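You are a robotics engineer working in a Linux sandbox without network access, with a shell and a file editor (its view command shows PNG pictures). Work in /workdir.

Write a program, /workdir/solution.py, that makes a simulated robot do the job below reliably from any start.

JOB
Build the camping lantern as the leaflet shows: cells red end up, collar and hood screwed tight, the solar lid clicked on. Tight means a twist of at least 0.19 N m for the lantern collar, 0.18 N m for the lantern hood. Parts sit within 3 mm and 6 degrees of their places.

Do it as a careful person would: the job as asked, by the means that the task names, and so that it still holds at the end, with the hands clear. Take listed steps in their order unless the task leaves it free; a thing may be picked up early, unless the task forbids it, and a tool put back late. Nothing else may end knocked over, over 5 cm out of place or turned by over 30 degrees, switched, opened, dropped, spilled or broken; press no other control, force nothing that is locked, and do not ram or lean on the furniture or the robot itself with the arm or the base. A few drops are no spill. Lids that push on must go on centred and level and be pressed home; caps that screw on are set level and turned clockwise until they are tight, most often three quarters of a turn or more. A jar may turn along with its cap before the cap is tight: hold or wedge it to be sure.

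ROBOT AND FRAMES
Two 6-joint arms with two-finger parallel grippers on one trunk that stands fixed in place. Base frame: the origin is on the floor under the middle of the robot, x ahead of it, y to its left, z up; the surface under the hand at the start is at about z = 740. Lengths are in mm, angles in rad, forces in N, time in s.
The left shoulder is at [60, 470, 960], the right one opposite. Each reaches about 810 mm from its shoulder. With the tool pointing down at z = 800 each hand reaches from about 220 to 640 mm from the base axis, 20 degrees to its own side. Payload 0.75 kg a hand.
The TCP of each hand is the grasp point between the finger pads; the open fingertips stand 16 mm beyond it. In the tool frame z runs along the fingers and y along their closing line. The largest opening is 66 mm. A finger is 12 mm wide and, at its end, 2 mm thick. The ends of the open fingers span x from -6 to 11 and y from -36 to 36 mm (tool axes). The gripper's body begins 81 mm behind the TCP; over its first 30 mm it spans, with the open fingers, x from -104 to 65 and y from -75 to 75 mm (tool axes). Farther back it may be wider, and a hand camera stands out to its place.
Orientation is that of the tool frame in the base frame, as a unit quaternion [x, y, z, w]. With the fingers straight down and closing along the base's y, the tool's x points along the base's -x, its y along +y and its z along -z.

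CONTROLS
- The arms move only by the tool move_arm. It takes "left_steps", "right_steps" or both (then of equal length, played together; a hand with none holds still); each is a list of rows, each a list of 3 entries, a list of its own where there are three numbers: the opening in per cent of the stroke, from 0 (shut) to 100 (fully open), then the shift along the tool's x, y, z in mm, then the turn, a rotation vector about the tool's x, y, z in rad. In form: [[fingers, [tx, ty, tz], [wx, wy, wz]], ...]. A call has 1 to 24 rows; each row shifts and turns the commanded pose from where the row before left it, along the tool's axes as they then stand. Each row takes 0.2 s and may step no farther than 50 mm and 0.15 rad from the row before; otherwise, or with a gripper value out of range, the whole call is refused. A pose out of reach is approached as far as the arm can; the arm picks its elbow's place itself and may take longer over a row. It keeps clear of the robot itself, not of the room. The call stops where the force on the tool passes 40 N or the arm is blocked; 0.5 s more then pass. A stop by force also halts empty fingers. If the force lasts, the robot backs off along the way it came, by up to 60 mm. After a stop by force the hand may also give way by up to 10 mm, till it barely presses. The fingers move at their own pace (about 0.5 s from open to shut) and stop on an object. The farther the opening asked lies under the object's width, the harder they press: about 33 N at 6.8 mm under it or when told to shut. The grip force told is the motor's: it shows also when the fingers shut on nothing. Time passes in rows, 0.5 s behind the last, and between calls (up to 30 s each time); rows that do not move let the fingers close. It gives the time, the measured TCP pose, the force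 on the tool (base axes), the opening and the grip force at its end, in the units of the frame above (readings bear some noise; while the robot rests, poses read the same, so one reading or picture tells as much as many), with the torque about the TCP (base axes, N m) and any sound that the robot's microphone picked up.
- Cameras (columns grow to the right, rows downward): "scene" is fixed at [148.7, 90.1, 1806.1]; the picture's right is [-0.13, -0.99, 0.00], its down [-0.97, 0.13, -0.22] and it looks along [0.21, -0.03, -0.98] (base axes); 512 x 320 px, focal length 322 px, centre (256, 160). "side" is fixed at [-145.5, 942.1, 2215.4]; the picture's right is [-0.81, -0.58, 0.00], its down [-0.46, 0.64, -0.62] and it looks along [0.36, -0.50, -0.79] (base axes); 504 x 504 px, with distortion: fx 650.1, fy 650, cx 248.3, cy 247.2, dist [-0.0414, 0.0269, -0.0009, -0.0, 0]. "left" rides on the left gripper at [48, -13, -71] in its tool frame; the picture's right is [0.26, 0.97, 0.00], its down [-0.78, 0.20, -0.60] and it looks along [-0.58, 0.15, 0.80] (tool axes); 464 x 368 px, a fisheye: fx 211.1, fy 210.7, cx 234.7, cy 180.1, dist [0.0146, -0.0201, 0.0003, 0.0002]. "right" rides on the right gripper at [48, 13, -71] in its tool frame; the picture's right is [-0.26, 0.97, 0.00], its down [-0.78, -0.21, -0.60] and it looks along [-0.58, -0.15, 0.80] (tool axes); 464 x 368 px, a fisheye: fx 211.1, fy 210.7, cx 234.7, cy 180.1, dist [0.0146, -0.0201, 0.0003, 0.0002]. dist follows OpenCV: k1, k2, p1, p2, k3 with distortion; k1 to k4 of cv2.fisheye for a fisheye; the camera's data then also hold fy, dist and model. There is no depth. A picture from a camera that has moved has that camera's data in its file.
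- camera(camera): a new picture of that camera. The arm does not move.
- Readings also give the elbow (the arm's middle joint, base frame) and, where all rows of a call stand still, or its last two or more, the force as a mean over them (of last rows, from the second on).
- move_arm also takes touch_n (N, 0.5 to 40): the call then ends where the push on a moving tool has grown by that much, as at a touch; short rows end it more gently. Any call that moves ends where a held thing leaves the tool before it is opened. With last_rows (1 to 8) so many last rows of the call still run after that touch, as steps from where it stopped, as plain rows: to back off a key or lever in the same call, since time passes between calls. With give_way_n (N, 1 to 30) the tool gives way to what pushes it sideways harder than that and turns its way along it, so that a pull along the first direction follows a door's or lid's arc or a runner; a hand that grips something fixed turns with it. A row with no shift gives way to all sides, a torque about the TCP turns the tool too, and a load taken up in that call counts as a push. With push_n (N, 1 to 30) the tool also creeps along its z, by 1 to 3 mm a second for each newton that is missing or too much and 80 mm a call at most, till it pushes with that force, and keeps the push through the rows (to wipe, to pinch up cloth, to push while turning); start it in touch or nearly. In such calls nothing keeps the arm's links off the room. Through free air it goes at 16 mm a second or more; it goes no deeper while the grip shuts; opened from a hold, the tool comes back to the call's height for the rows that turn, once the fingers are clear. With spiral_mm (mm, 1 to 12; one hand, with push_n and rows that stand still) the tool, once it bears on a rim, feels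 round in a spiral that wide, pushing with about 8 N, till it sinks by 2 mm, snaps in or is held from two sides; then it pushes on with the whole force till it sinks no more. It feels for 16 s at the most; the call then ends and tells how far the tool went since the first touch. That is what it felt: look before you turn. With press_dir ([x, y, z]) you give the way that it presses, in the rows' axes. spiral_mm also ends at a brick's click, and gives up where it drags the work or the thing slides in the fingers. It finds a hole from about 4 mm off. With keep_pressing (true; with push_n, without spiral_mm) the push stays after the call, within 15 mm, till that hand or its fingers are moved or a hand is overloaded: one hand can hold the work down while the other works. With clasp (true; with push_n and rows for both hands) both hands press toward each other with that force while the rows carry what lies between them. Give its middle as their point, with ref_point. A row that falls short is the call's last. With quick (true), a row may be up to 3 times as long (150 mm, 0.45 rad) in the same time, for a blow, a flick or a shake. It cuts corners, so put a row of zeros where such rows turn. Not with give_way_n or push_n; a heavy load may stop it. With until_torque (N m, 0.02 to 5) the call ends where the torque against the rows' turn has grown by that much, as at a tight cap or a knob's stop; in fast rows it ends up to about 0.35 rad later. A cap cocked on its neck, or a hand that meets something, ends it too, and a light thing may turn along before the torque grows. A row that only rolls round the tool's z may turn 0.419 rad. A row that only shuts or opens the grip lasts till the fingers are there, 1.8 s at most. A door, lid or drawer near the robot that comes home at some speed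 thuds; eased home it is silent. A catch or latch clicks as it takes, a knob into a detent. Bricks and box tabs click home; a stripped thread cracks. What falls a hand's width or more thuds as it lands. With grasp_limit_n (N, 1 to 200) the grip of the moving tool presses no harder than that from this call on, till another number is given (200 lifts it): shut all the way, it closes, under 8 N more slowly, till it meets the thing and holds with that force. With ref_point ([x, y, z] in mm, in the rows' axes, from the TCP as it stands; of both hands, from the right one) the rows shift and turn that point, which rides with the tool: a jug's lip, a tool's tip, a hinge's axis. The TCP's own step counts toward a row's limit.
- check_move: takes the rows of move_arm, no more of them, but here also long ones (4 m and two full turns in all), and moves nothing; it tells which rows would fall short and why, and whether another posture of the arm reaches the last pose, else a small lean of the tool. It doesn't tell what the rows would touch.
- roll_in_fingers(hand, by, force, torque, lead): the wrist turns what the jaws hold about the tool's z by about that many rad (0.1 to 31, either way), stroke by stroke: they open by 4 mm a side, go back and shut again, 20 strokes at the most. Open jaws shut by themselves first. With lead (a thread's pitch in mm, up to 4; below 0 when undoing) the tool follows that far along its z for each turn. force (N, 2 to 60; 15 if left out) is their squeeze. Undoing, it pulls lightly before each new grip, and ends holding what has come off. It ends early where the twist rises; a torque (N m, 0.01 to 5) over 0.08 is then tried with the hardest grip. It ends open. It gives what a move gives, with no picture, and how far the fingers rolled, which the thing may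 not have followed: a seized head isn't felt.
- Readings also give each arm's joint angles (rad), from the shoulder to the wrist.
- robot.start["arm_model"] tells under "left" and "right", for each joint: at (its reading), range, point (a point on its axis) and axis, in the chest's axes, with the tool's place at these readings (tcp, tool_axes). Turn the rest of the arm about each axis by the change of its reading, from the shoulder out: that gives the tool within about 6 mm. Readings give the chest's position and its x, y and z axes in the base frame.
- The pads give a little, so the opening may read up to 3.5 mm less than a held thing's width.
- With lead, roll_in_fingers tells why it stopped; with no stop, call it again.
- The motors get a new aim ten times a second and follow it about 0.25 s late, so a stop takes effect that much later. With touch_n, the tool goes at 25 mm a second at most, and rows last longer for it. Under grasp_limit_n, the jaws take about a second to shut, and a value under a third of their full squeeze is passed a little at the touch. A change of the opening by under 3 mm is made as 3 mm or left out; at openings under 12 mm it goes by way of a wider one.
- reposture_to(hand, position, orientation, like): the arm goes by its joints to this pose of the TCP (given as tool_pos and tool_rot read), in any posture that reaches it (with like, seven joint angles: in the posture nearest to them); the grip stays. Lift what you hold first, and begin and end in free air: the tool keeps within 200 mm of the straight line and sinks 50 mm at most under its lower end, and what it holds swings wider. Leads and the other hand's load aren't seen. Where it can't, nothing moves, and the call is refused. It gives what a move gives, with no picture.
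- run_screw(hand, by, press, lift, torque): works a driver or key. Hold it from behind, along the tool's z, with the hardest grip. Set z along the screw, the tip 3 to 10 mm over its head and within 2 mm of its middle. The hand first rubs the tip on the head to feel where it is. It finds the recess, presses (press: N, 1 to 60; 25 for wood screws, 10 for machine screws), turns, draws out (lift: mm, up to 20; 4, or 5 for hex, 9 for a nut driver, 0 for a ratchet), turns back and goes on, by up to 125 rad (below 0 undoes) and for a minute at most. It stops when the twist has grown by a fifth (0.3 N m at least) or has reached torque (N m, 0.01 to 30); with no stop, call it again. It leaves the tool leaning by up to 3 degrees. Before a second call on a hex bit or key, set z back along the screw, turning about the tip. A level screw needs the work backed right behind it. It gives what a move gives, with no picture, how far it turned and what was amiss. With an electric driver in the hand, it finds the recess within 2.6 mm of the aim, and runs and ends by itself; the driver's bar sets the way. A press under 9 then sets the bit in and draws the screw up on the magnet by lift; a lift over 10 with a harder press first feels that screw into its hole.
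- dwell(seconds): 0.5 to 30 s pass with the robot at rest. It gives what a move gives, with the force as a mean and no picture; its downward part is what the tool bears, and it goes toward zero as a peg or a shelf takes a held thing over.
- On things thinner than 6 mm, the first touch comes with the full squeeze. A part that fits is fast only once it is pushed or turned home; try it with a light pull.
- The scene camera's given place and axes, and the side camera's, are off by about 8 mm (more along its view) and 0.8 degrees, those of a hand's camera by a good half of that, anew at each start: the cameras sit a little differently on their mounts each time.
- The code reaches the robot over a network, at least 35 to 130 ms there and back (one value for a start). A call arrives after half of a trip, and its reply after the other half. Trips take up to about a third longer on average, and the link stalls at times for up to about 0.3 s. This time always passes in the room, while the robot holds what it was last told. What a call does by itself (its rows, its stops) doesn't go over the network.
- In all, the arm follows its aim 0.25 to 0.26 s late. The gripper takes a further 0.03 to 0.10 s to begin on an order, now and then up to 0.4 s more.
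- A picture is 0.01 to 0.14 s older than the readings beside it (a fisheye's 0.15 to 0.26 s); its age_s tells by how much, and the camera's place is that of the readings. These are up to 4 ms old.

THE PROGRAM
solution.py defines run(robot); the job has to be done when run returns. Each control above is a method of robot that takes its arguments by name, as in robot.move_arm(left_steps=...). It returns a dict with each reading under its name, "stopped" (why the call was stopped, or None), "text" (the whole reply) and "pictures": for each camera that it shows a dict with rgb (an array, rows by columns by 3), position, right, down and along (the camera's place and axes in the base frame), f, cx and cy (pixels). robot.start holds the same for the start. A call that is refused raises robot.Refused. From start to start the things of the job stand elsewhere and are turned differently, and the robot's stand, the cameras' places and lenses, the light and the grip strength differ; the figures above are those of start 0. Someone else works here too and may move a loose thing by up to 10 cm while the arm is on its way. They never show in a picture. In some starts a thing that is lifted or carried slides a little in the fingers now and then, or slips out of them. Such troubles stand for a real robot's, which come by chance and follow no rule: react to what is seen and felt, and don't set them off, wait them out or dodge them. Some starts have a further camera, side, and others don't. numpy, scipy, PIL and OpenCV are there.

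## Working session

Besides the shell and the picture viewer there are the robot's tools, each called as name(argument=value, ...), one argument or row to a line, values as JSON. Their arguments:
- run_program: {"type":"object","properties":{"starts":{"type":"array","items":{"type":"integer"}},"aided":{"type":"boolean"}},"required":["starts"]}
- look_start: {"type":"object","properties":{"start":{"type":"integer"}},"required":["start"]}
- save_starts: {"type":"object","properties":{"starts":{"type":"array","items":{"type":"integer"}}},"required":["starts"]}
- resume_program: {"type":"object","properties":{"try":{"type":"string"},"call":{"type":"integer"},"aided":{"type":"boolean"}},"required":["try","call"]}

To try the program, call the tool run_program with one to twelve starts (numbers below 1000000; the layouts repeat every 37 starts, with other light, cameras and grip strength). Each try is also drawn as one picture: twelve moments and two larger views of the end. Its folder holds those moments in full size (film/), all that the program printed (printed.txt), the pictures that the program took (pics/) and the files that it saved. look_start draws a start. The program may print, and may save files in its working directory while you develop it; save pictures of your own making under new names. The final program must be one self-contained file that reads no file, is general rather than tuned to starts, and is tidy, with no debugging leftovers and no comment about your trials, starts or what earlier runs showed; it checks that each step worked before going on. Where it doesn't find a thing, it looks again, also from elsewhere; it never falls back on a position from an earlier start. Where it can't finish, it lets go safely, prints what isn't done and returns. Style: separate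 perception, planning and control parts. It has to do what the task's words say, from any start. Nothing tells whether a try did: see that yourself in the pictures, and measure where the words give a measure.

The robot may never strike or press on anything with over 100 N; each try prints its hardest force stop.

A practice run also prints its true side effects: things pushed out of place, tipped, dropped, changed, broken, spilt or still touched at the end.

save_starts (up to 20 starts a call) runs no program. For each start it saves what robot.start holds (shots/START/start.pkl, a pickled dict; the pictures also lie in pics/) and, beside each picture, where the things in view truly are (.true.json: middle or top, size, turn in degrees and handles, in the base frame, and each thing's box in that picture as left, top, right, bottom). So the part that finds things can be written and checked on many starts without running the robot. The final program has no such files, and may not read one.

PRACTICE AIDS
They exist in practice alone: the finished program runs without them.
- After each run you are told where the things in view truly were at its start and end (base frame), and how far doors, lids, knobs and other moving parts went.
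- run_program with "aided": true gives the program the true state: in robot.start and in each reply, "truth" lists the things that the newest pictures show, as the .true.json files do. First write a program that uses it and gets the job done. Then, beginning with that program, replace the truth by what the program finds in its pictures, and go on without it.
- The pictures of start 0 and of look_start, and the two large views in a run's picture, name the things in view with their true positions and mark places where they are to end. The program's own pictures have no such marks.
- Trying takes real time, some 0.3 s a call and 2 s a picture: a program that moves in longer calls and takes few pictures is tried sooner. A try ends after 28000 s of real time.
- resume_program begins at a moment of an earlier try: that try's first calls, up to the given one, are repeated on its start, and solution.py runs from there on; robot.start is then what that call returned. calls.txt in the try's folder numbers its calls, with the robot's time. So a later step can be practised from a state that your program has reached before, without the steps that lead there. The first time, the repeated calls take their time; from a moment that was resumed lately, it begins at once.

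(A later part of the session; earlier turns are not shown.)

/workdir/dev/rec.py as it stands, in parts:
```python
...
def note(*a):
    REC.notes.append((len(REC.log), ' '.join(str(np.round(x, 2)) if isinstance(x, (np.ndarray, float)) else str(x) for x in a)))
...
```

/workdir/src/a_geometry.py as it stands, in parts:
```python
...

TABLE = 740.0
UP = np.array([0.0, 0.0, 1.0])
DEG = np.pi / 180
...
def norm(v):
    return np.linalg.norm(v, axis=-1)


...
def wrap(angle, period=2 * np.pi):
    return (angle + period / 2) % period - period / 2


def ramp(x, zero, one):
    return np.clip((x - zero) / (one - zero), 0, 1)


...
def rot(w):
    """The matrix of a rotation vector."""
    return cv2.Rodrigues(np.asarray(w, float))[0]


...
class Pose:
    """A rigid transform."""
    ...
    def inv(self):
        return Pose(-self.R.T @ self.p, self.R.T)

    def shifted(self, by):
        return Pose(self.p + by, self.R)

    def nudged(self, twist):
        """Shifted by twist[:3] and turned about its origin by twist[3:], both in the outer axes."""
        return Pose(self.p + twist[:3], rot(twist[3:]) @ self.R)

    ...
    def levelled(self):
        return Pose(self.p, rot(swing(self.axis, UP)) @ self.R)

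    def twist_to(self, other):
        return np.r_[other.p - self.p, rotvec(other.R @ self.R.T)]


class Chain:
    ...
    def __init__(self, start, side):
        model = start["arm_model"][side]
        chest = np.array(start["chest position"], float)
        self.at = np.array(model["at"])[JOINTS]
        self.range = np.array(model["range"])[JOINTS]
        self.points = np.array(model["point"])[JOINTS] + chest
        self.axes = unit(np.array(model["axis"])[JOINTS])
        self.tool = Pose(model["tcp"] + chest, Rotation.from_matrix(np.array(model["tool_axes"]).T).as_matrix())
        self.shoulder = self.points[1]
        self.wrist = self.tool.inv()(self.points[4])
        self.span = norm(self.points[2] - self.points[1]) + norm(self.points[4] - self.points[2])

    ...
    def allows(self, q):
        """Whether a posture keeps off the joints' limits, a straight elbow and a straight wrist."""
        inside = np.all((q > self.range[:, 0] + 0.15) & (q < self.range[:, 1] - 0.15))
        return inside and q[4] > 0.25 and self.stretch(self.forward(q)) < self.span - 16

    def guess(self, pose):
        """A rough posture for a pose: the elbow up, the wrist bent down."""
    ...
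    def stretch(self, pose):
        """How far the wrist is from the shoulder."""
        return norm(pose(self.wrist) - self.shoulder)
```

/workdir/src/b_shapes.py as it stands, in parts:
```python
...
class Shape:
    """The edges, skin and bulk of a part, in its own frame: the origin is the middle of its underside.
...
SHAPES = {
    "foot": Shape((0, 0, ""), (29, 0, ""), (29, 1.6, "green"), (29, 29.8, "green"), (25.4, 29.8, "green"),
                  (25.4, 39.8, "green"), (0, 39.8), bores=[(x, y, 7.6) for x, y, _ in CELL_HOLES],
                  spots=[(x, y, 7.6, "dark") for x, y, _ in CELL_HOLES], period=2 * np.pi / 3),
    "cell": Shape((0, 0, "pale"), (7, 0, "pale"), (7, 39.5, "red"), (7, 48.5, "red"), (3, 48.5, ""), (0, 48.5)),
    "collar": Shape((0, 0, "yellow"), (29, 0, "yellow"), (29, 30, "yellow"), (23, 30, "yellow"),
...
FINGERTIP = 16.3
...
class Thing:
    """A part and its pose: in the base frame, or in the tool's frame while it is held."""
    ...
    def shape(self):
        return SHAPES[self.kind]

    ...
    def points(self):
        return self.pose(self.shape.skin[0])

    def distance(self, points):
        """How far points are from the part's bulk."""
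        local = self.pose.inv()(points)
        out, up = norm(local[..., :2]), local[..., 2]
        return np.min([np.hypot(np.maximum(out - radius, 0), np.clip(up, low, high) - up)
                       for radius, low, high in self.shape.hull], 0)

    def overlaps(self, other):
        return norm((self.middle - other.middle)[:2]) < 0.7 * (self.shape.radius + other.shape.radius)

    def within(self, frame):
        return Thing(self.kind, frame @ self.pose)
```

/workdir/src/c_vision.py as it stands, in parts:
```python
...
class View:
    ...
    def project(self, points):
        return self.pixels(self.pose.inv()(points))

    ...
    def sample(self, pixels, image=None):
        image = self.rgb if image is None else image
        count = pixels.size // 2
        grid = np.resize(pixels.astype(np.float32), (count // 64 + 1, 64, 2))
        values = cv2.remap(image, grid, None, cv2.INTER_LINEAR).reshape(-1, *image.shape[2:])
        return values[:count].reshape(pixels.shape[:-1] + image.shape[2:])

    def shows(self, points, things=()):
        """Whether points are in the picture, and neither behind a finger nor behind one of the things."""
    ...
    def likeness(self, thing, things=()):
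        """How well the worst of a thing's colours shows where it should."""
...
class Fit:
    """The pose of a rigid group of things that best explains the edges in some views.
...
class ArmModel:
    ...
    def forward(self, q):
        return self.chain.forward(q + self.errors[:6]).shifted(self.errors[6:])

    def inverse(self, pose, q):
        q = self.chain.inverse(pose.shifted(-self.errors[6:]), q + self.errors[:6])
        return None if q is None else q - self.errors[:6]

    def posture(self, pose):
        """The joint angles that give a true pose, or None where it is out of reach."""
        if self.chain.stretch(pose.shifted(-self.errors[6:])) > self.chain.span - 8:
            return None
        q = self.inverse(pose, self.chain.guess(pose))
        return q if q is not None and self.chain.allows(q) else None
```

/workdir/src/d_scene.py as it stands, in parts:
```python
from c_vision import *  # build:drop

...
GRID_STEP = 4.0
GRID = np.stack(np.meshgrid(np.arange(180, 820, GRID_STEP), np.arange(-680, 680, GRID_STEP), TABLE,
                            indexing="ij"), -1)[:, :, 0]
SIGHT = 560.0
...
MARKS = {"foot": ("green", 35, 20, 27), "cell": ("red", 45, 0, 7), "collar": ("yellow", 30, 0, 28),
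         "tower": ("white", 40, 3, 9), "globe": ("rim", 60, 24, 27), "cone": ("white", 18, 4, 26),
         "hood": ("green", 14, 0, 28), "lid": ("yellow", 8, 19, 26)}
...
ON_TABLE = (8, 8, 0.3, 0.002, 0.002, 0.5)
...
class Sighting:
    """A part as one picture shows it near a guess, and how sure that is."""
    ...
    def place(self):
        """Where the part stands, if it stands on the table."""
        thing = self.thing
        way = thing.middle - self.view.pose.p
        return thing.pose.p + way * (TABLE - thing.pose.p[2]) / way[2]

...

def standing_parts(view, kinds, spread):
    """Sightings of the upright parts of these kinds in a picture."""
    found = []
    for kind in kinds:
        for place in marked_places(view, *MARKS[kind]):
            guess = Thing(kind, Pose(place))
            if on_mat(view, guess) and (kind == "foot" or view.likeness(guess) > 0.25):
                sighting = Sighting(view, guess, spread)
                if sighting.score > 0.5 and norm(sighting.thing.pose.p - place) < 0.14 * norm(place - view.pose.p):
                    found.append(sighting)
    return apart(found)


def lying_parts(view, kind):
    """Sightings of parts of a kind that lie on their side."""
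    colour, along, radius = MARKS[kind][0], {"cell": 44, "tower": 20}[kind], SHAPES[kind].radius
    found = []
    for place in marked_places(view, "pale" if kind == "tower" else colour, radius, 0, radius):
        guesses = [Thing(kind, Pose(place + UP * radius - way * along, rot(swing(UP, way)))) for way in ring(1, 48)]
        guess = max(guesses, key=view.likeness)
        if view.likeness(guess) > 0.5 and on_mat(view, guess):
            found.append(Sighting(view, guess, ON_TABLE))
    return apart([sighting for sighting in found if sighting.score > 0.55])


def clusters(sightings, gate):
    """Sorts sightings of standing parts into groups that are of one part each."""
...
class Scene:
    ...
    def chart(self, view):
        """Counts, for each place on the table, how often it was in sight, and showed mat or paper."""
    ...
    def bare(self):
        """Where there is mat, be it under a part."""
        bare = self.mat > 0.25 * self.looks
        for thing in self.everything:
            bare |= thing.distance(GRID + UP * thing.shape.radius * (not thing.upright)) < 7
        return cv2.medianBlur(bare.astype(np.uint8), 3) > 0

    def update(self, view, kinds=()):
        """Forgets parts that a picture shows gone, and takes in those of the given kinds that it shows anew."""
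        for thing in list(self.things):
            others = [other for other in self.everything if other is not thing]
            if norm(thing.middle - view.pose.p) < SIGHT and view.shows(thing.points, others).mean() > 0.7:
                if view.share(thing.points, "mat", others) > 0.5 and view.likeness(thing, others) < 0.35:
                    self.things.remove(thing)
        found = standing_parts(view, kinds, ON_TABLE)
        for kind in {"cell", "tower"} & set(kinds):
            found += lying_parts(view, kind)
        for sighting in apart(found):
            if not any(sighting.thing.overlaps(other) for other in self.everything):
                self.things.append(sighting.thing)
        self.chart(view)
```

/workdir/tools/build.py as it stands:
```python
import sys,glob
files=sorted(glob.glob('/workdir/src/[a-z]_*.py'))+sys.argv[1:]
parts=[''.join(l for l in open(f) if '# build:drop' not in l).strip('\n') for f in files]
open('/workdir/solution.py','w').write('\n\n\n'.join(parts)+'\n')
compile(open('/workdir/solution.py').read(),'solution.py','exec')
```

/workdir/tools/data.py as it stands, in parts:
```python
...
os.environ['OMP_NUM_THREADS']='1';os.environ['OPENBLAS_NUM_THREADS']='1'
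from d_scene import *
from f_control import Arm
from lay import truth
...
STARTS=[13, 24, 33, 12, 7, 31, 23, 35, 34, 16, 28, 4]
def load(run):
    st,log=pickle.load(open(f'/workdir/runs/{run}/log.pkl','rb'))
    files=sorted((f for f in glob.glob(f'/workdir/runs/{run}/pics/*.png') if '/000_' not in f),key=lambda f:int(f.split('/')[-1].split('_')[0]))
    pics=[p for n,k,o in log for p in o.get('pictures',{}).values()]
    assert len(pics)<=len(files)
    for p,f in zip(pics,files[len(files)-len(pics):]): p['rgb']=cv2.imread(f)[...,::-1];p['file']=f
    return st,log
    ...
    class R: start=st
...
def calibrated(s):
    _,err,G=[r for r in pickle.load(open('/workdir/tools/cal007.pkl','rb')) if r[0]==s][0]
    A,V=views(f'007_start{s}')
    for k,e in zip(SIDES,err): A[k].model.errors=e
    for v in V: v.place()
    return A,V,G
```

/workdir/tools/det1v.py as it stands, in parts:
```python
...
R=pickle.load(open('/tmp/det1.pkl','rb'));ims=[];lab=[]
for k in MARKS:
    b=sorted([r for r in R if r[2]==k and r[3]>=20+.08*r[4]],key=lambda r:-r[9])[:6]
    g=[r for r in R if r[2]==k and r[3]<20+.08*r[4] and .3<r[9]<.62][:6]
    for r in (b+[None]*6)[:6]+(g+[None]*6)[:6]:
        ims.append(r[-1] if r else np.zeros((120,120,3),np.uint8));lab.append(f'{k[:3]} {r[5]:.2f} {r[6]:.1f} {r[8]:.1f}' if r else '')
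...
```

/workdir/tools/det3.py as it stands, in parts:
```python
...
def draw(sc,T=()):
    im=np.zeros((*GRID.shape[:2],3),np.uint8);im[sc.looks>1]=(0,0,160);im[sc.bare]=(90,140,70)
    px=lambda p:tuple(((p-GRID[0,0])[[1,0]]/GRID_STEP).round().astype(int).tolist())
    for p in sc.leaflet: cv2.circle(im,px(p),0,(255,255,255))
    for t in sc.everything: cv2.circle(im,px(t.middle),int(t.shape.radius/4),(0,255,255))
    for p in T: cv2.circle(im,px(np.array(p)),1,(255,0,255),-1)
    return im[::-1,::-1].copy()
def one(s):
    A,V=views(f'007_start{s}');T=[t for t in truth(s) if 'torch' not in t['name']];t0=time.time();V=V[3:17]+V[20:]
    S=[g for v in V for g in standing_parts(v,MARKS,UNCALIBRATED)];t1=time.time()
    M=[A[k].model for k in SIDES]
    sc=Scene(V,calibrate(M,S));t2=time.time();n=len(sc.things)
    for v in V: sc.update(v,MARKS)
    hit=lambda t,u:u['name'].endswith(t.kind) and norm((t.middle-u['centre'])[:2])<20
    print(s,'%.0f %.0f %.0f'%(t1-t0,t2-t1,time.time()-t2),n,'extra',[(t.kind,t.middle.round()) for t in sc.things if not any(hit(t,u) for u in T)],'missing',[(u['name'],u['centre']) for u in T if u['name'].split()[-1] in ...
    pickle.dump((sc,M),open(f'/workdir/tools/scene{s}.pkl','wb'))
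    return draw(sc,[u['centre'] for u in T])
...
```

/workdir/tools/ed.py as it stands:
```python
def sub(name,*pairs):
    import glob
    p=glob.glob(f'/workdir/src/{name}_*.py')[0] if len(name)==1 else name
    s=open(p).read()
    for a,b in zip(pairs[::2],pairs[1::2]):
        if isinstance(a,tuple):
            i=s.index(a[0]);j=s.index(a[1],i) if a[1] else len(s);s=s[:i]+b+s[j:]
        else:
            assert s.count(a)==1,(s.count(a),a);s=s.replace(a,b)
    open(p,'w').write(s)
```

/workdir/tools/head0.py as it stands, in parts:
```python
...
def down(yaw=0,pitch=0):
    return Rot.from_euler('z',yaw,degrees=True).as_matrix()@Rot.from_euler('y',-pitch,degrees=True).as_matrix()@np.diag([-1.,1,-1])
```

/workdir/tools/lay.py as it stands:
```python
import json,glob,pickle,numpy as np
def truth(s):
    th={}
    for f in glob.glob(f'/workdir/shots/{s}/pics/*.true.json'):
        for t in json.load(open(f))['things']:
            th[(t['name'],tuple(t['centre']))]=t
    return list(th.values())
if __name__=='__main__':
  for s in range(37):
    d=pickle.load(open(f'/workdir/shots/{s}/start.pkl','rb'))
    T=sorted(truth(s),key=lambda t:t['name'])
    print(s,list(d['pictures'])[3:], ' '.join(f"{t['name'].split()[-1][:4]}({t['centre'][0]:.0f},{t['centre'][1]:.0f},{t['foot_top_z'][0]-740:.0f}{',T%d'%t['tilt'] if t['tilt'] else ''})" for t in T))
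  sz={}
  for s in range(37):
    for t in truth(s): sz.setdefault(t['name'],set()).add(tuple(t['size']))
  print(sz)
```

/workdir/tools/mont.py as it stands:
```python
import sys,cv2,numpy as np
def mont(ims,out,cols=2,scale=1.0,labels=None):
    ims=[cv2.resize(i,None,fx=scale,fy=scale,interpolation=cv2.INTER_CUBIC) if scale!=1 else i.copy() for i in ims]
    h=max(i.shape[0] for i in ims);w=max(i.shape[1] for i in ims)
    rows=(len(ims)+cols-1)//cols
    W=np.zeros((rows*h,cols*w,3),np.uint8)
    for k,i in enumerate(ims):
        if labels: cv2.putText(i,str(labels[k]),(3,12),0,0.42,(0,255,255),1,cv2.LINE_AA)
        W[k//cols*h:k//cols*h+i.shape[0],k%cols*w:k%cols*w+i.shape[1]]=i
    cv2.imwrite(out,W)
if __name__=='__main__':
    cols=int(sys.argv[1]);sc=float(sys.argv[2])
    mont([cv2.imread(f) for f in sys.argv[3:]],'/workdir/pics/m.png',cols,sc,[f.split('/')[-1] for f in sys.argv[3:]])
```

View /workdir/pics/m.png

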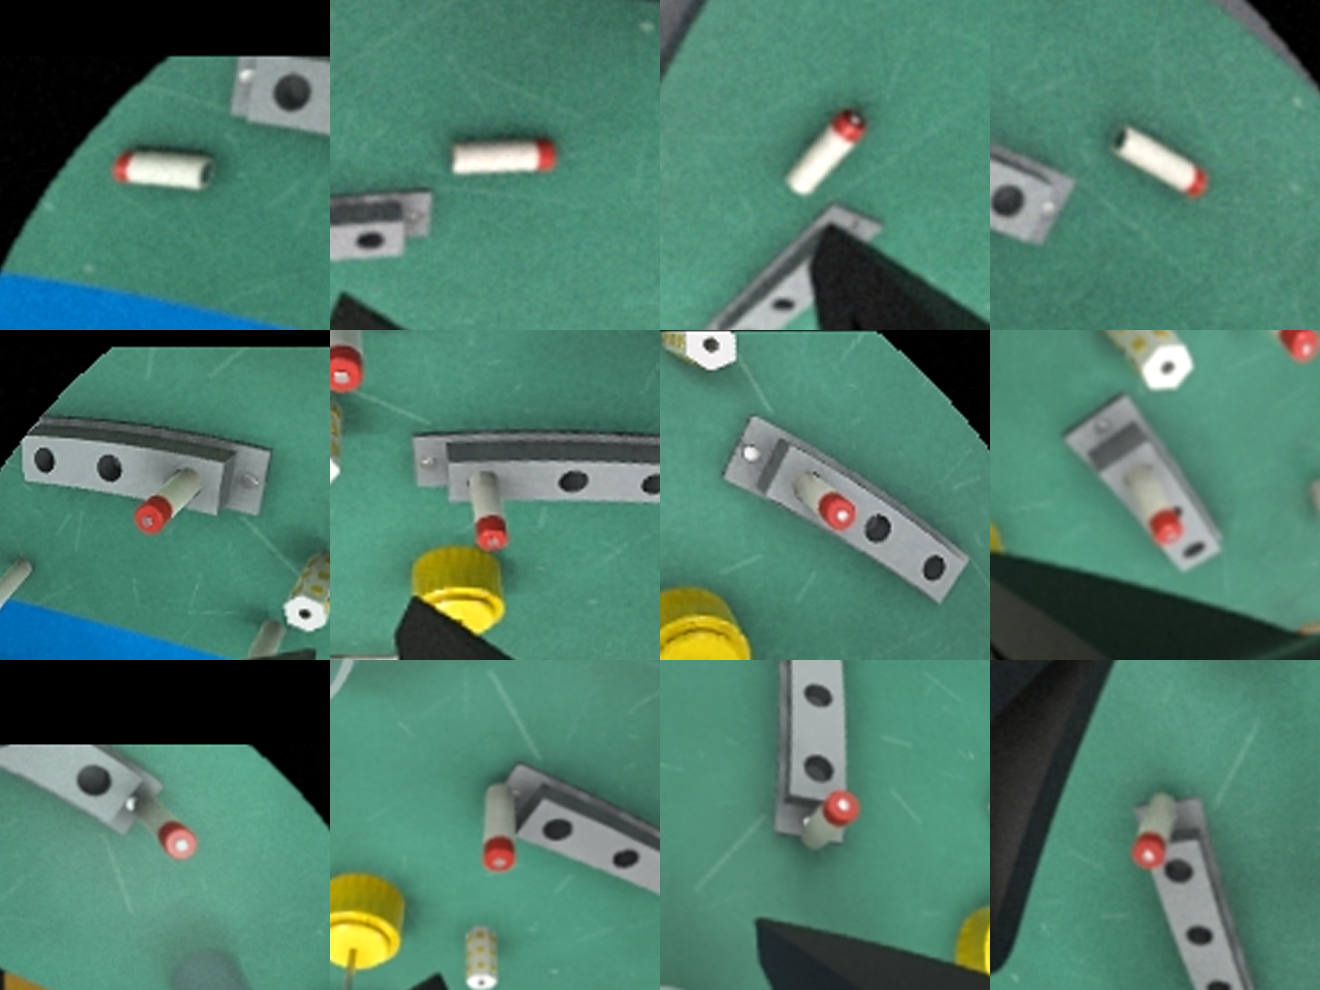

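```bash
cd /workdir/tools; python3 - <<'E'
from ed import sub
sub('b','"cell": Shape((0, 0, "pale"),','"cell": Shape((0, 0, ""),')
sub('d',
'def standing_parts(view, kinds, spread):','def standing_parts(view, kinds, spread, others=()):',
'sighting = Sighting(view, guess, spread)','sighting = Sighting(view, guess, spread, others)',
'def lying_parts(view, kind):','def lying_parts(view, kind, others):',
'Sighting(view, guess, ON_TABLE))','Sighting(view, guess, ON_TABLE, others))',
'''        return thing.pose.p + way * (TABLE - thing.pose.p[2]) / way[2]''','''        return thing.pose.p + way * (TABLE - thing.pose.p[2]) / way[2] * thing.upright''',
('    def update(self, view',None),'''    def update(self, view):
        """Forgets the parts that a picture shows gone."""
        for thing in list(self.things):
            others = self.besides(thing)
            if norm(thing.middle - view.pose.p) < SIGHT and view.shows(thing.points, others).mean() > 0.7:
                if view.share(thing.points, "mat", others) > 0.6 and view.likeness(thing, others) < 0.3:
                    self.things.remove(thing)
        self.chart(view)

    def besides(self, thing):
        return [other for other in self.everything if other is not thing]

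    def locate(self, view, thing):
        """Corrects a part's pose from a close picture. Tells whether it is there."""
        spread = np.add(ON_TABLE, (0, 0, 1.0 * (thing.kind == "cell"), 0, 0, 0))
        sighting = Sighting(view, thing, spread, self.besides(thing), reaches=(14, 8, 4, 2))
        note("locate", thing.kind, sighting.score, sighting.fit.support, sighting.thing.pose.p - thing.pose.p)  # build:note
        if sighting.score > 0.5:
            thing.pose = sighting.thing.pose
        return sighting.score > 0.5

    def discover(self, views, kind):
        """Takes in the parts of a kind that at least two of the pictures show anew."""
        known, found = self.everything, []
        for view in views:
            found += standing_parts(view, [kind], ON_TABLE, known)
            if kind in ("cell", "tower"):
                found += lying_parts(view, kind, known)
        for group in clusters(found, 5):
            thing = max(group, key=lambda sighting: sighting.fit.matched).thing
            if len(group) > 1 and self.missing(kind) and thing.distance(self.leaflet).min() > 3:
                if not any(thing.overlaps(other) for other in self.everything):
                    self.things.append(thing)

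    def missing(self, kind):
        return sum(thing.kind == kind for thing in self.everything) < (3 if kind == "cell" else 1)


class Lantern:
    """The foot, and the parts that are on it, given in its frame."""

    def __init__(self, pose):
        self.pose, self.parts = pose, [Thing("foot", Pose())]

    @property
    def things(self):
        return [part.within(self.pose) for part in self.parts]

    @property
    def top(self):
        return TABLE + max(part.pose.p[2] + part.shape.height for part in self.parts)

    def locate(self, views):
        """Corrects the pose from pictures. Tells whether the lantern is there."""
        fit = Fit(views, self.parts, Pose(self.pose.p * (1, 1, 0) + UP * TABLE, self.pose.levelled().R), ON_TABLE, (12, 8, 4, 2))
        note("lantern", fit.support, fit.expected, self.pose.twist_to(fit.pose), fit.pose.p)  # build:note
        if fit.support > 0.4:
            self.pose = fit.pose
        return fit.support > 0.4
''')
sub('/workdir/tools/build.py',"if '# build:drop' not in l)","if '# build:drop' not in l and (sys.argv[1:] or '# build:note' not in l))")
sub('a',"\nTABLE = 740.0","\nnote = lambda *a: None  # build:drop\nTABLE = 740.0")
E
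cat > ../src/e_planning.py <<'E'
from d_scene import *  # build:drop

# ======================================================================================
# Planning
# ======================================================================================

# How high over a part's underside the TCP takes it, and how high that underside sits in the lantern.
GRIP_HEIGHT = {"foot": 30, "cell": 42, "collar": 34, "tower": 33, "globe": 56, "cone": 27, "hood": 19.5, "lid": 18.8}
SEAT = {"cell": 5, "collar": 30, "tower": 66, "globe": 60, "cone": 106, "hood": 124, "lid": 138}
FULL_OPENING = 66.0
CEILING = TABLE + 260


def tool_pose(position, facing, lean=0.0):
    """The tool with its camera facing that way, and its fingers leaning that much ahead of straight down."""
    return Pose(position, rot(UP * facing) @ rot([0, -lean, 0]) @ np.diag([-1.0, 1.0, -1.0]))


def outward(model, place):
    """The direction from an arm's shoulder to a place."""
    return np.arctan2(*(place - model.chain.shoulder)[1::-1])


def opening_for(kind):
    return min(2 * SHAPES[kind].radius + 16, FULL_OPENING)


def hand_boxes(opening):
    """Boxes round a finger, the gripper's body and its camera mounts, as corners in the tool's axes, y mirrored."""
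    y = opening / 2
    return np.array([((-5, y, 6), (10, y + 6, FINGERTIP)), ((-10, y + 1, -8), (13, y + 12, 6)),
                     ((-21, y + 2, -36), (19, y + 24, -8)), ((-28, y + 5, -75), (29, y + 40, -36)),
                     ((-36, 0, -130), (36, 75, -78)), ((-104, 0, -140), (-30, 38, -76)),
                     ((30, 0, -120), (66, 32, -60)), ((-40, 0, -230), (40, 45, -130))], float)


class Obstacles:
    """Points on everything that a hand could meet."""

    RACK = 20.0

    def __init__(self, scene, things):
        low = GRID[~scene.bare & (scene.looks > 2)]
        self.points = np.concatenate([scene.leaflet, low + UP * self.RACK, *(thing.points for thing in things)])

    def clearance(self, tool, opening, held=None):
        """How far the hand, and what it holds, is from the nearest of them."""
        local = tool.inv()(self.points[norm(self.points - tool((0, 0, -50))) < 170])
        boxes, mirrored = hand_boxes(opening)[:, :, None], np.c_[local[:, 0], np.abs(local[:, 1]), local[:, 2]]
        gaps = norm(mirrored - np.clip(mirrored, boxes[:, 0], boxes[:, 1]))
        return min(gaps.min(initial=40), held.distance(local).min(initial=40) if held else 40)

    def crossing(self, start, goal, opening, held=None):
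        """The lowest level at which the tool can cross from above one pose to above another."""
        way = start.twist_to(goal)
        level = max(start.p[2], goal.p[2])
        for share in np.linspace(0, 1, int(norm(way[:2]) / 12 + norm(way[3:]) / 0.15) + 2):
            pose = start.nudged(way * share)
            while level < CEILING and self.clearance(Pose((*pose.p[:2], level), pose.R), opening, held) < 14:
                level += 6
        return level


class Grasp:
    """A way for one arm to take a part."""

    def __init__(self, model, thing, facing, lean):
        self.model, self.facing, self.lean = model, facing, lean
        pad = 0.0 if thing.kind in ("collar", "hood") else 2.0
        self.offset = tool_pose((0, 0, 0), facing, lean)((-pad, 0, 0)) - UP * FINGERTIP * (1 - np.cos(lean)) + UP * 6 * abs(np.sin(lean))

    def pose(self, thing):
        return tool_pose(thing.pose(UP * GRIP_HEIGHT[thing.kind]) + self.offset, self.facing, self.lean)


def hover_height(thing):
    """How high the TCP is while the fingertips are well over a part."""
    return thing.points[:, 2].max() + FINGERTIP + 18


def grasps(scene, models, thing, leans):
    """The ways to take a part, each with its cost, the best first."""
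    obstacles, found = Obstacles(scene, scene.besides(thing)), []
    facings = np.arange(24) * 15 * DEG
    if thing.shape.corners:
        facings = np.arctan2(*thing.pose.R[1::-1, 0]) + np.pi / 2 + np.arange(6) * np.pi / 3
    for model, facing, lean in itertools.product(models, facings, leans):
        grasp = Grasp(model, thing, facing, lean)
        pose = grasp.pose(thing)
        slack = model.slack(pose)
        if slack > 0:
            clearance = obstacles.clearance(pose, opening_for(thing.kind))
            twist = abs(wrap(facing - outward(model, pose.p)))
            if clearance > 0.5:
                grasp.cost = 20 * ramp(clearance, 12, 0) ** 2 + 6 * abs(lean) + 0.3 * twist ** 2 + 2 * ramp(slack, 20, 0)
                found.append(grasp)
    return (grasp for grasp in sorted(found, key=lambda grasp: grasp.cost) if grasp.model.posture(grasp.pose(thing)) is not None)


def free_room(scene, things):
    """For each place on the table, how far it is from where the mat ends or from one of the things."""
    room = cv2.distanceTransform(scene.bare.astype(np.uint8), cv2.DIST_L2, 5) * GRID_STEP
    for thing in things:
        room = np.minimum(room, norm((GRID - thing.middle)[..., :2]) - (thing.shape.radius if thing.upright else 35))
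    return room


def spare_reach(model, places, height):
    """How much farther than these places an arm reaches, with its tool upright at a height over the table."""
    wrists = places * (1, 1, 0) + UP * (TABLE + height + norm(model.chain.wrist))
    return model.chain.reach - norm(wrists - model.chain.shoulder - model.errors[6:])


def can_build(model, place):
    return spare_reach(model, place, 205) > 0


def choose_site(scene, models, foot):
    """Where to build: a roomy place that both arms reach, or else one of them."""
    room = free_room(scene, scene.besides(foot))
    spare = np.array([spare_reach(model, GRID, 205) for model in models])
    cost = (6 * ramp(room, 85, 45) ** 2 + 100 * ramp(room, 45, 25) + 4 * ramp(spare.min(0), 12, 6) + 200 * (spare.max(0) < 8)
            + np.abs(GRID[..., 1]) / 150 + norm(GRID - foot.pose.p) / 1000 + 200 * (spare.max(0) > 250)
            + (spare.min(0) < 8) * 2 * ramp(spare.max(0), 60, 8))
    return GRID.reshape(-1, 3)[cost.argmin()]


def relay_places(scene, thing, takers):
    """Places to set a part down for one of the arms to take it from straight above, the best first."""
    room = free_room(scene, scene.besides(thing)) - thing.shape.radius
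    spare = np.max([spare_reach(model, GRID, 120) for model in takers], 0)
    cost = 20 * ramp(room, 40, 10) ** 2 + 100 * (room < 10) + 100 * ((spare < 15) | (spare > 300)) + norm(GRID - thing.pose.p) / 100 + ramp(spare, 50, 15)
    for other in scene.besides(thing):
        if other.kind in ("foot", "collar"):
            cost += 10 * ramp(norm((GRID - other.pose.p)[..., :2]), 130, 90)
    for _ in range(40):
        place = GRID.reshape(-1, 3)[cost.argmin()]
        if cost.min() > 100:
            return
        yield place
        cost[norm(GRID - place) < 25] = np.inf
E
python3 - <<'E'
from ed import sub
sub('a',"self.span = norm(self.points[2] - self.points[1]) + norm(self.points[4] - self.points[2])","self.reach = norm(self.points[2] - self.points[1]) + norm(self.points[4] - self.points[2]) - 16",
"self.stretch(self.forward(q)) < self.span - 16","self.stretch(self.forward(q)) < self.reach + 9")
sub('c',"if self.chain.stretch(pose.shifted(-self.errors[6:])) > self.chain.span - 8:","if self.slack(pose) < -9:",
"    def posture(self",'''    def slack(self, pose):
        """How much farther the arm could well stretch."""
        return self.chain.reach - self.chain.stretch(pose.shifted(-self.errors[6:]))

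    def posture(self''')
sub('f',('from c_vision','# ====='),'from e_planning import *  # build:drop\n\n\n')
sub('/workdir/tools/data.py',"from d_scene import *\nfrom f_control import Arm","from f_control import *")
sub('/workdir/tools/det3.py',"    for v in V: sc.update(v,MARKS)\n","    for k in MARKS:\n        if sc.missing(k): sc.discover(V,k)\n    for v in V: sc.update(v)\n")
E
python3 det3.py; cat > plan1.py <<'E'
from det3 import *
ims=[]
for s in STARTS:
    sc,M=pickle.load(open(f'scene{s}.pkl','rb'));t0=time.time()
    foot=[t for t in sc.things if t.kind=='foot'][0];site=choose_site(sc,M,foot);out=[];P=[site]
    B=[m for m in M if can_build(m,site)]
    for t in sc.things:
        g=next(grasps(sc,B,t,[0]),None)
        if not g or g.cost>10:
            g=next(grasps(sc,M,t,np.arange(0,56,8)*DEG),None);P.append(next(relay_places(sc,t,B)))
            out.append(f'{t.kind} {g and round(g.lean/DEG)} {g and round(g.cost)};')
    print(s,site,len(B),*out,round(time.time()-t0));ims.append(draw(sc,P));cv2.circle(ims[-1],(int((676-site[1])/4),int((816-site[0])/4)),7,(255,0,255))
mont(ims,'/workdir/pics/m.png',3,1.5,STARTS)
E
python3 plan1.py
```

```text
13 16 3 1 10 extra [] missing [('lantern cell', [296.0, 70.0, 765.0]), ('lantern cell', [355.0, -26.0, 765.0])] [0.67]
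33 16 3 2 10 extra [] missing [] [1.51 0.69 0.33]
24 20 3 2 10 extra [] missing [] [0.75 0.69 0.5 ]
12 22 3 2 10 extra [] missing [] [1.17 0.57 2.12]
7 21 3 2 10 extra [] missing [] [0.77 4.68 0.83]
23 18 3 2 10 extra [] missing [] [0.64 0.63 3.95]
35 23 3 1 10 extra [] missing [('lantern cell', [664.0, 411.0, 765.0]), ('lamp tower', [426.0, 100.0, 760.0]), ('lantern hood', [376.0, 22.0, 749.0])] [1.03 1.37]
31 23 3 6 9 extra [] missing [] [0.47 0.1  6.98]
34 20 3 2 10 extra [] missing [] [4.22 0.79 0.49]
28 21 3 2 10 extra [] missing [] [0.62 0.65 4.45]
16 22 4 2 10 extra [] missing [] [0.67 1.18 1.59]
4 19 3 2 10 extra [] missing [] [-0.09  0.25  0.32]
13 [308.   8. 740.] 2 tower 24 3; 1
24 [260.   8. 740.] 2 foot 16 2; 1
33 [308. -12. 740.] 2 cell 16 2; 1
12 [ 344. -148.  740.] 1 collar 0 0; cell 0 0; hood 8 1; cell 0 0; cell 0 0; tower 0 0; 3
7 [336.   0. 740.] 2 lid 24 3; 1
31 [ 480. -200.  740.] 1 cell 0 0; foot 0 0; tower 8 5; cell 8 1; collar 40 4; lid 8 1; cell 0 0; 2
23 [432. 132. 740.] 1 lid 0 0; collar 16 2; hood 8 1; cone 40 4; globe None None; 2
35 [300. -12. 740.] 2 globe 24 3; 1
34 [ 436. -148.  740.] 1 cell 0 1; collar 40 6; tower 24 3; cone 24 3; cell 0 0; cell None None; 2
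16 [324.  60. 740.] 1 globe 0 0; lid 0 0; cell 8 1; cone 0 0; foot 24 3; 2
28 [336.   0. 740.] 2 hood 24 3; globe 24 3; 1
4 [380. -36. 740.] 1 tower 0 0; cell 0 0; cell 24 3; cell 32 4; hood 8 1; 2
```

View /workdir/pics/m.png

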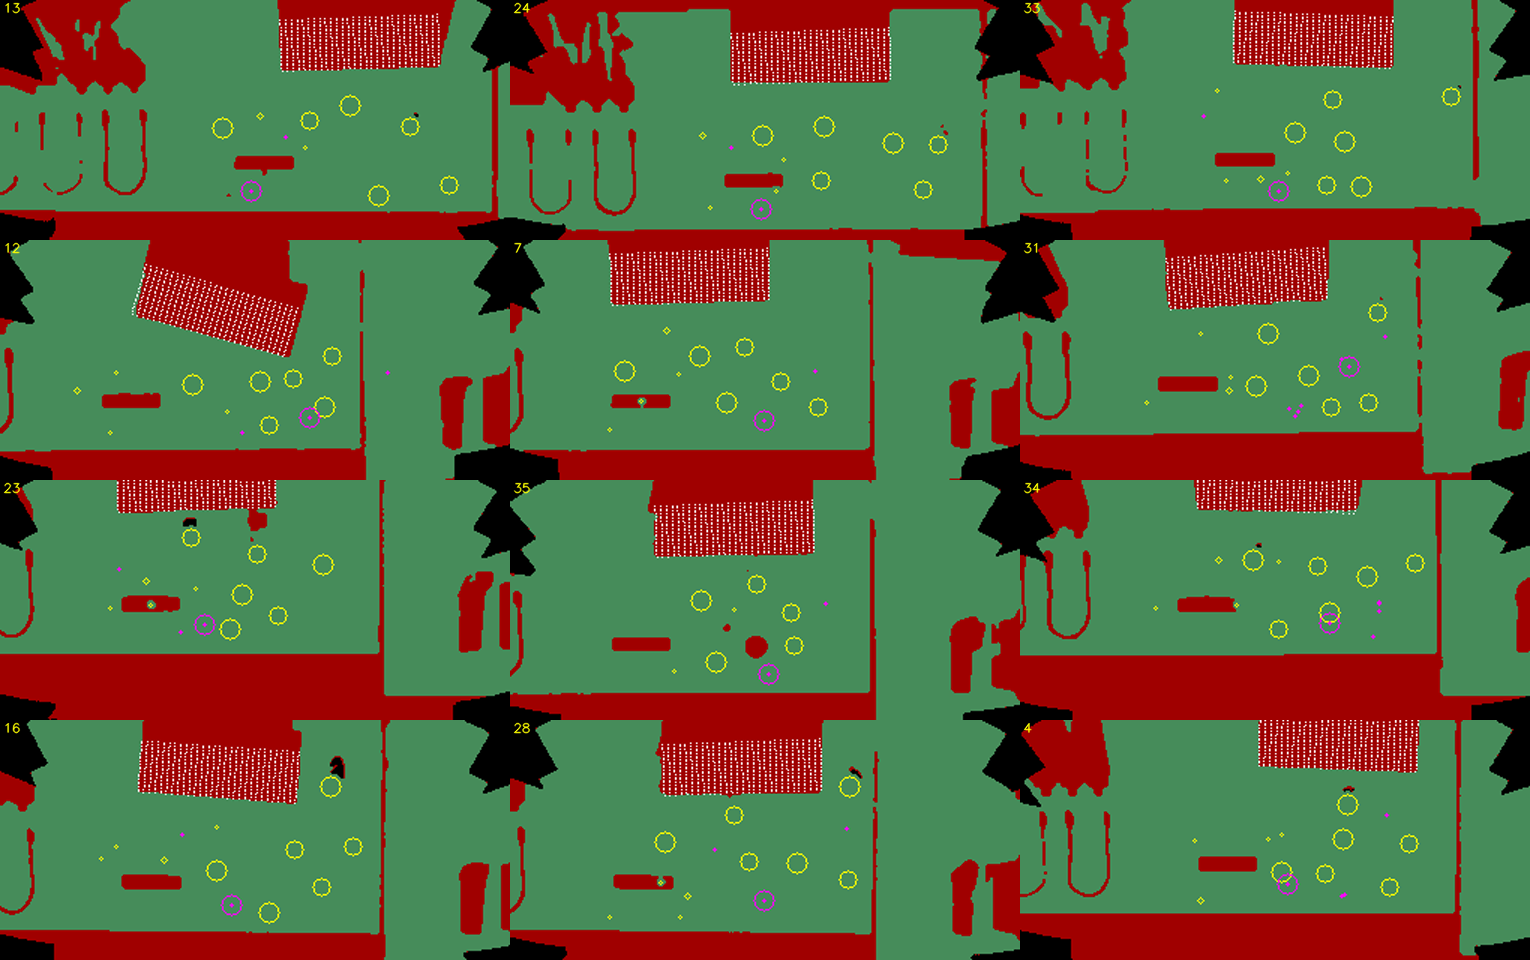

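```bash
cd /workdir/tools; cat > t.py <<'E'
from data import *
ims=[]
for s in (13,35):
    A,V,G=calibrated(s)
    for v in V[3:17]+V[20:]:
        for k,m,_ in G:
            t=Thing(k,Pose([*m[:2],TABLE]))
            if v.shows(t.points).mean()>.7 and v.share(t.points,'mat')>.6 and v.likeness(t)<.3 and norm(m-v.pose.p)<560:
                print(s,v.k,k,np.median(v.sample(v.project(t.points)),0));im=v.rgb.clip(0,255).astype(np.uint8)[...,::-1].copy();cv2.circle(im,tuple(v.project(m).astype(int).tolist()),9,(255,0,255));ims.append(im)
mont(ims[:6],'/workdir/pics/m.png',3,.8)
sc,M=pickle.load(open('scene23.pkl','rb'));t=[t for t in sc.things if t.kind=='globe'][0];m=M[1]
for l in (36,40,44,48,52,56):
    p=Grasp(m,t,outward(m,t.pose.p),l*DEG).pose(t);print(l,m.slack(p),m.inverse(p,m.chain.guess(p)),Obstacles(sc,sc.besides(t)).clearance(p,66),m.slack(p.shifted(UP*50)))
print(m.chain.wrist)
E
python3 t.py
```

```text
Traceback (most recent call last):
  File "/workdir/tools/t.py", line 10, in <module>
    mont(ims[:6],'/workdir/pics/m.png',3,.8)
    ~~~~^^^^^^^^^^^^^^^^^^^^^^^^^^^^^^^^^^^^
  File "/workdir/tools/mont.py", line 4, in mont
    h=max(i.shape[0] for i in ims);w=max(i.shape[1] for i in ims)
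ValueError: max() iterable argument is empty
```

View /workdir/pics/m.png

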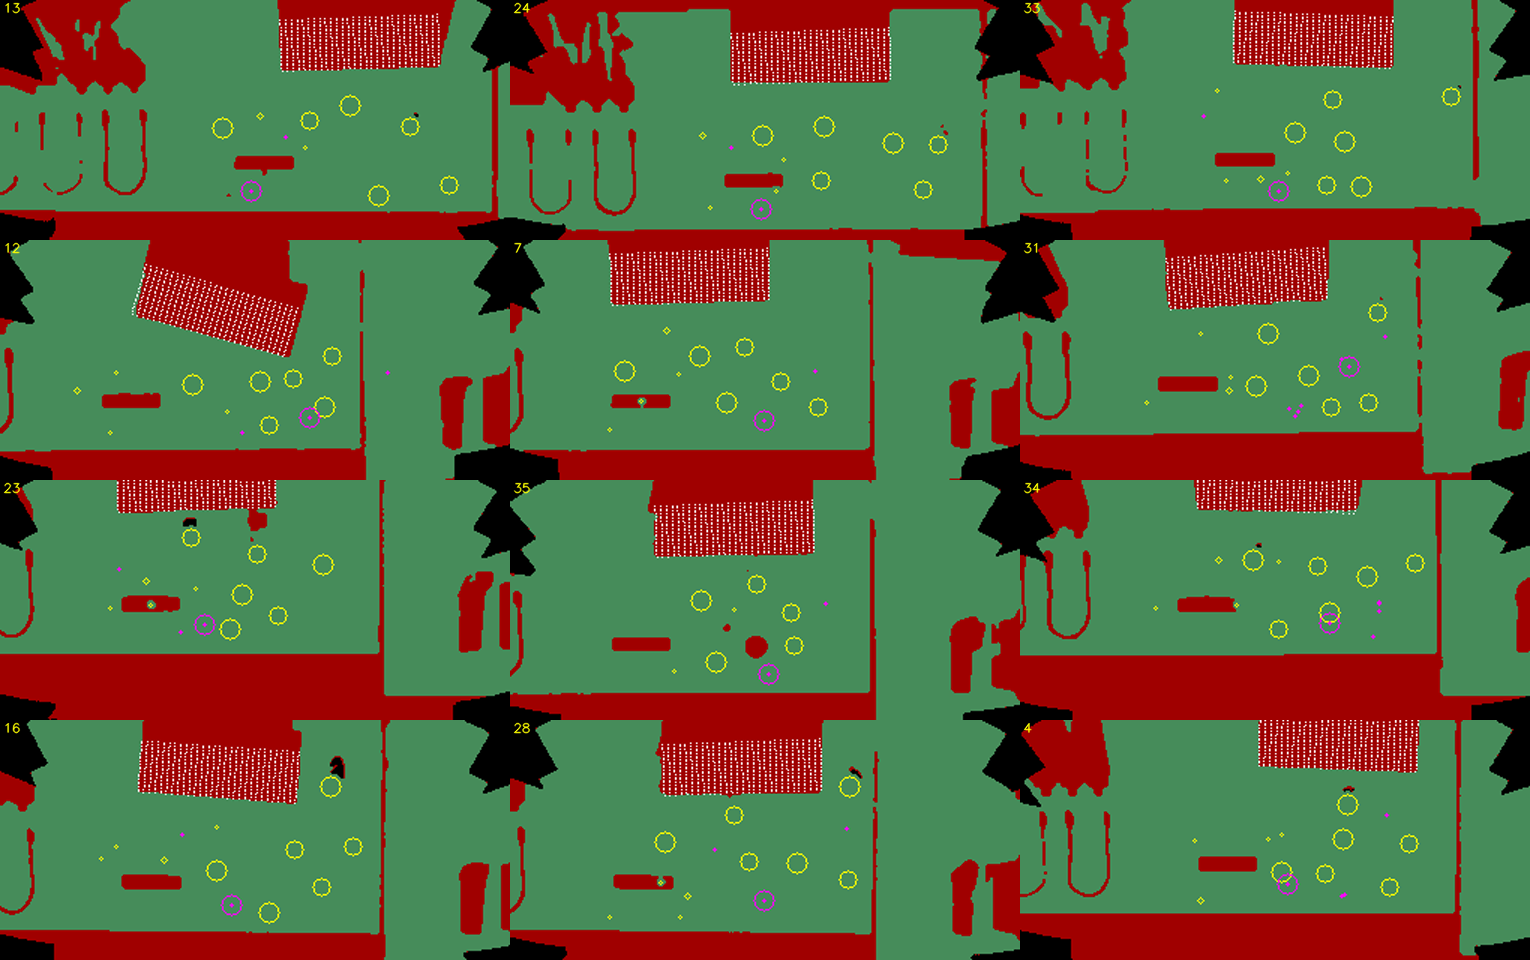

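```bash
cd /workdir/tools; cat > t.py <<'E'
from data import *
for s,k in ((23,'globe'),(34,'cell')):
  sc,M=pickle.load(open(f'scene{s}.pkl','rb'));t=max([t for t in sc.things if t.kind==k],key=lambda t:t.pose.p[0]);m=M[1]
  for l in (36,40,44,48,52,56):
    p=Grasp(m,t,outward(m,t.pose.p),l*DEG).pose(t);print(l,round(m.slack(p)),m.inverse(p,m.chain.guess(p)),round(Obstacles(sc,sc.besides(t)).clearance(p,66)),m.inverse(p.shifted(UP*70),m.chain.guess(p)))
print(m.chain.wrist)
E
python3 t.py
```

```text
36 -21 None 25 None
40 -10 [0.68 1.25 0.49 0.02 0.73 0.01] 25 [0.68 1.17 0.41 0.02 0.88 0.01]
44 1 [0.68 1.17 0.66 0.02 0.55 0.01] 25 [0.68 1.07 0.64 0.02 0.68 0.01]
48 10 [0.68 1.13 0.78 0.02 0.4  0.01] 25 [0.68 1.02 0.77 0.02 0.53 0.01]
52 18 [0.68 1.11 0.87 0.02 0.27 0.01] 23 [0.68 0.99 0.88 0.02 0.39 0.01]
56 26 [0.68 1.1  0.94 0.03 0.14 0.  ] 19 [0.68 0.97 0.96 0.02 0.26 0.01]
36 -5 [ 0.7   1.21  0.58  0.01  0.75 -0.02] 8 [ 0.7   1.11  0.54  0.01  0.89 -0.02]
40 6 [ 0.7   1.15  0.74  0.01  0.58 -0.02] 8 [ 0.7   1.04  0.72  0.01  0.71 -0.02]
44 16 [ 0.7   1.11  0.85  0.01  0.44 -0.02] 8 [ 0.7   0.99  0.85  0.01  0.56 -0.02]
48 25 [ 0.7   1.09  0.94  0.01  0.3  -0.02] 8 [ 0.7   0.96  0.95  0.01  0.42 -0.02]
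52 33 [ 0.7   1.07  1.01  0.02  0.18 -0.03] 8 [ 0.7   0.94  1.03  0.01  0.29 -0.03]
56 40 [ 0.7   1.07  1.06  0.06  0.06 -0.08] 8 [ 0.7   0.93  1.09  0.02  0.17 -0.03]
[  -0.08   -0.   -199.74]
```

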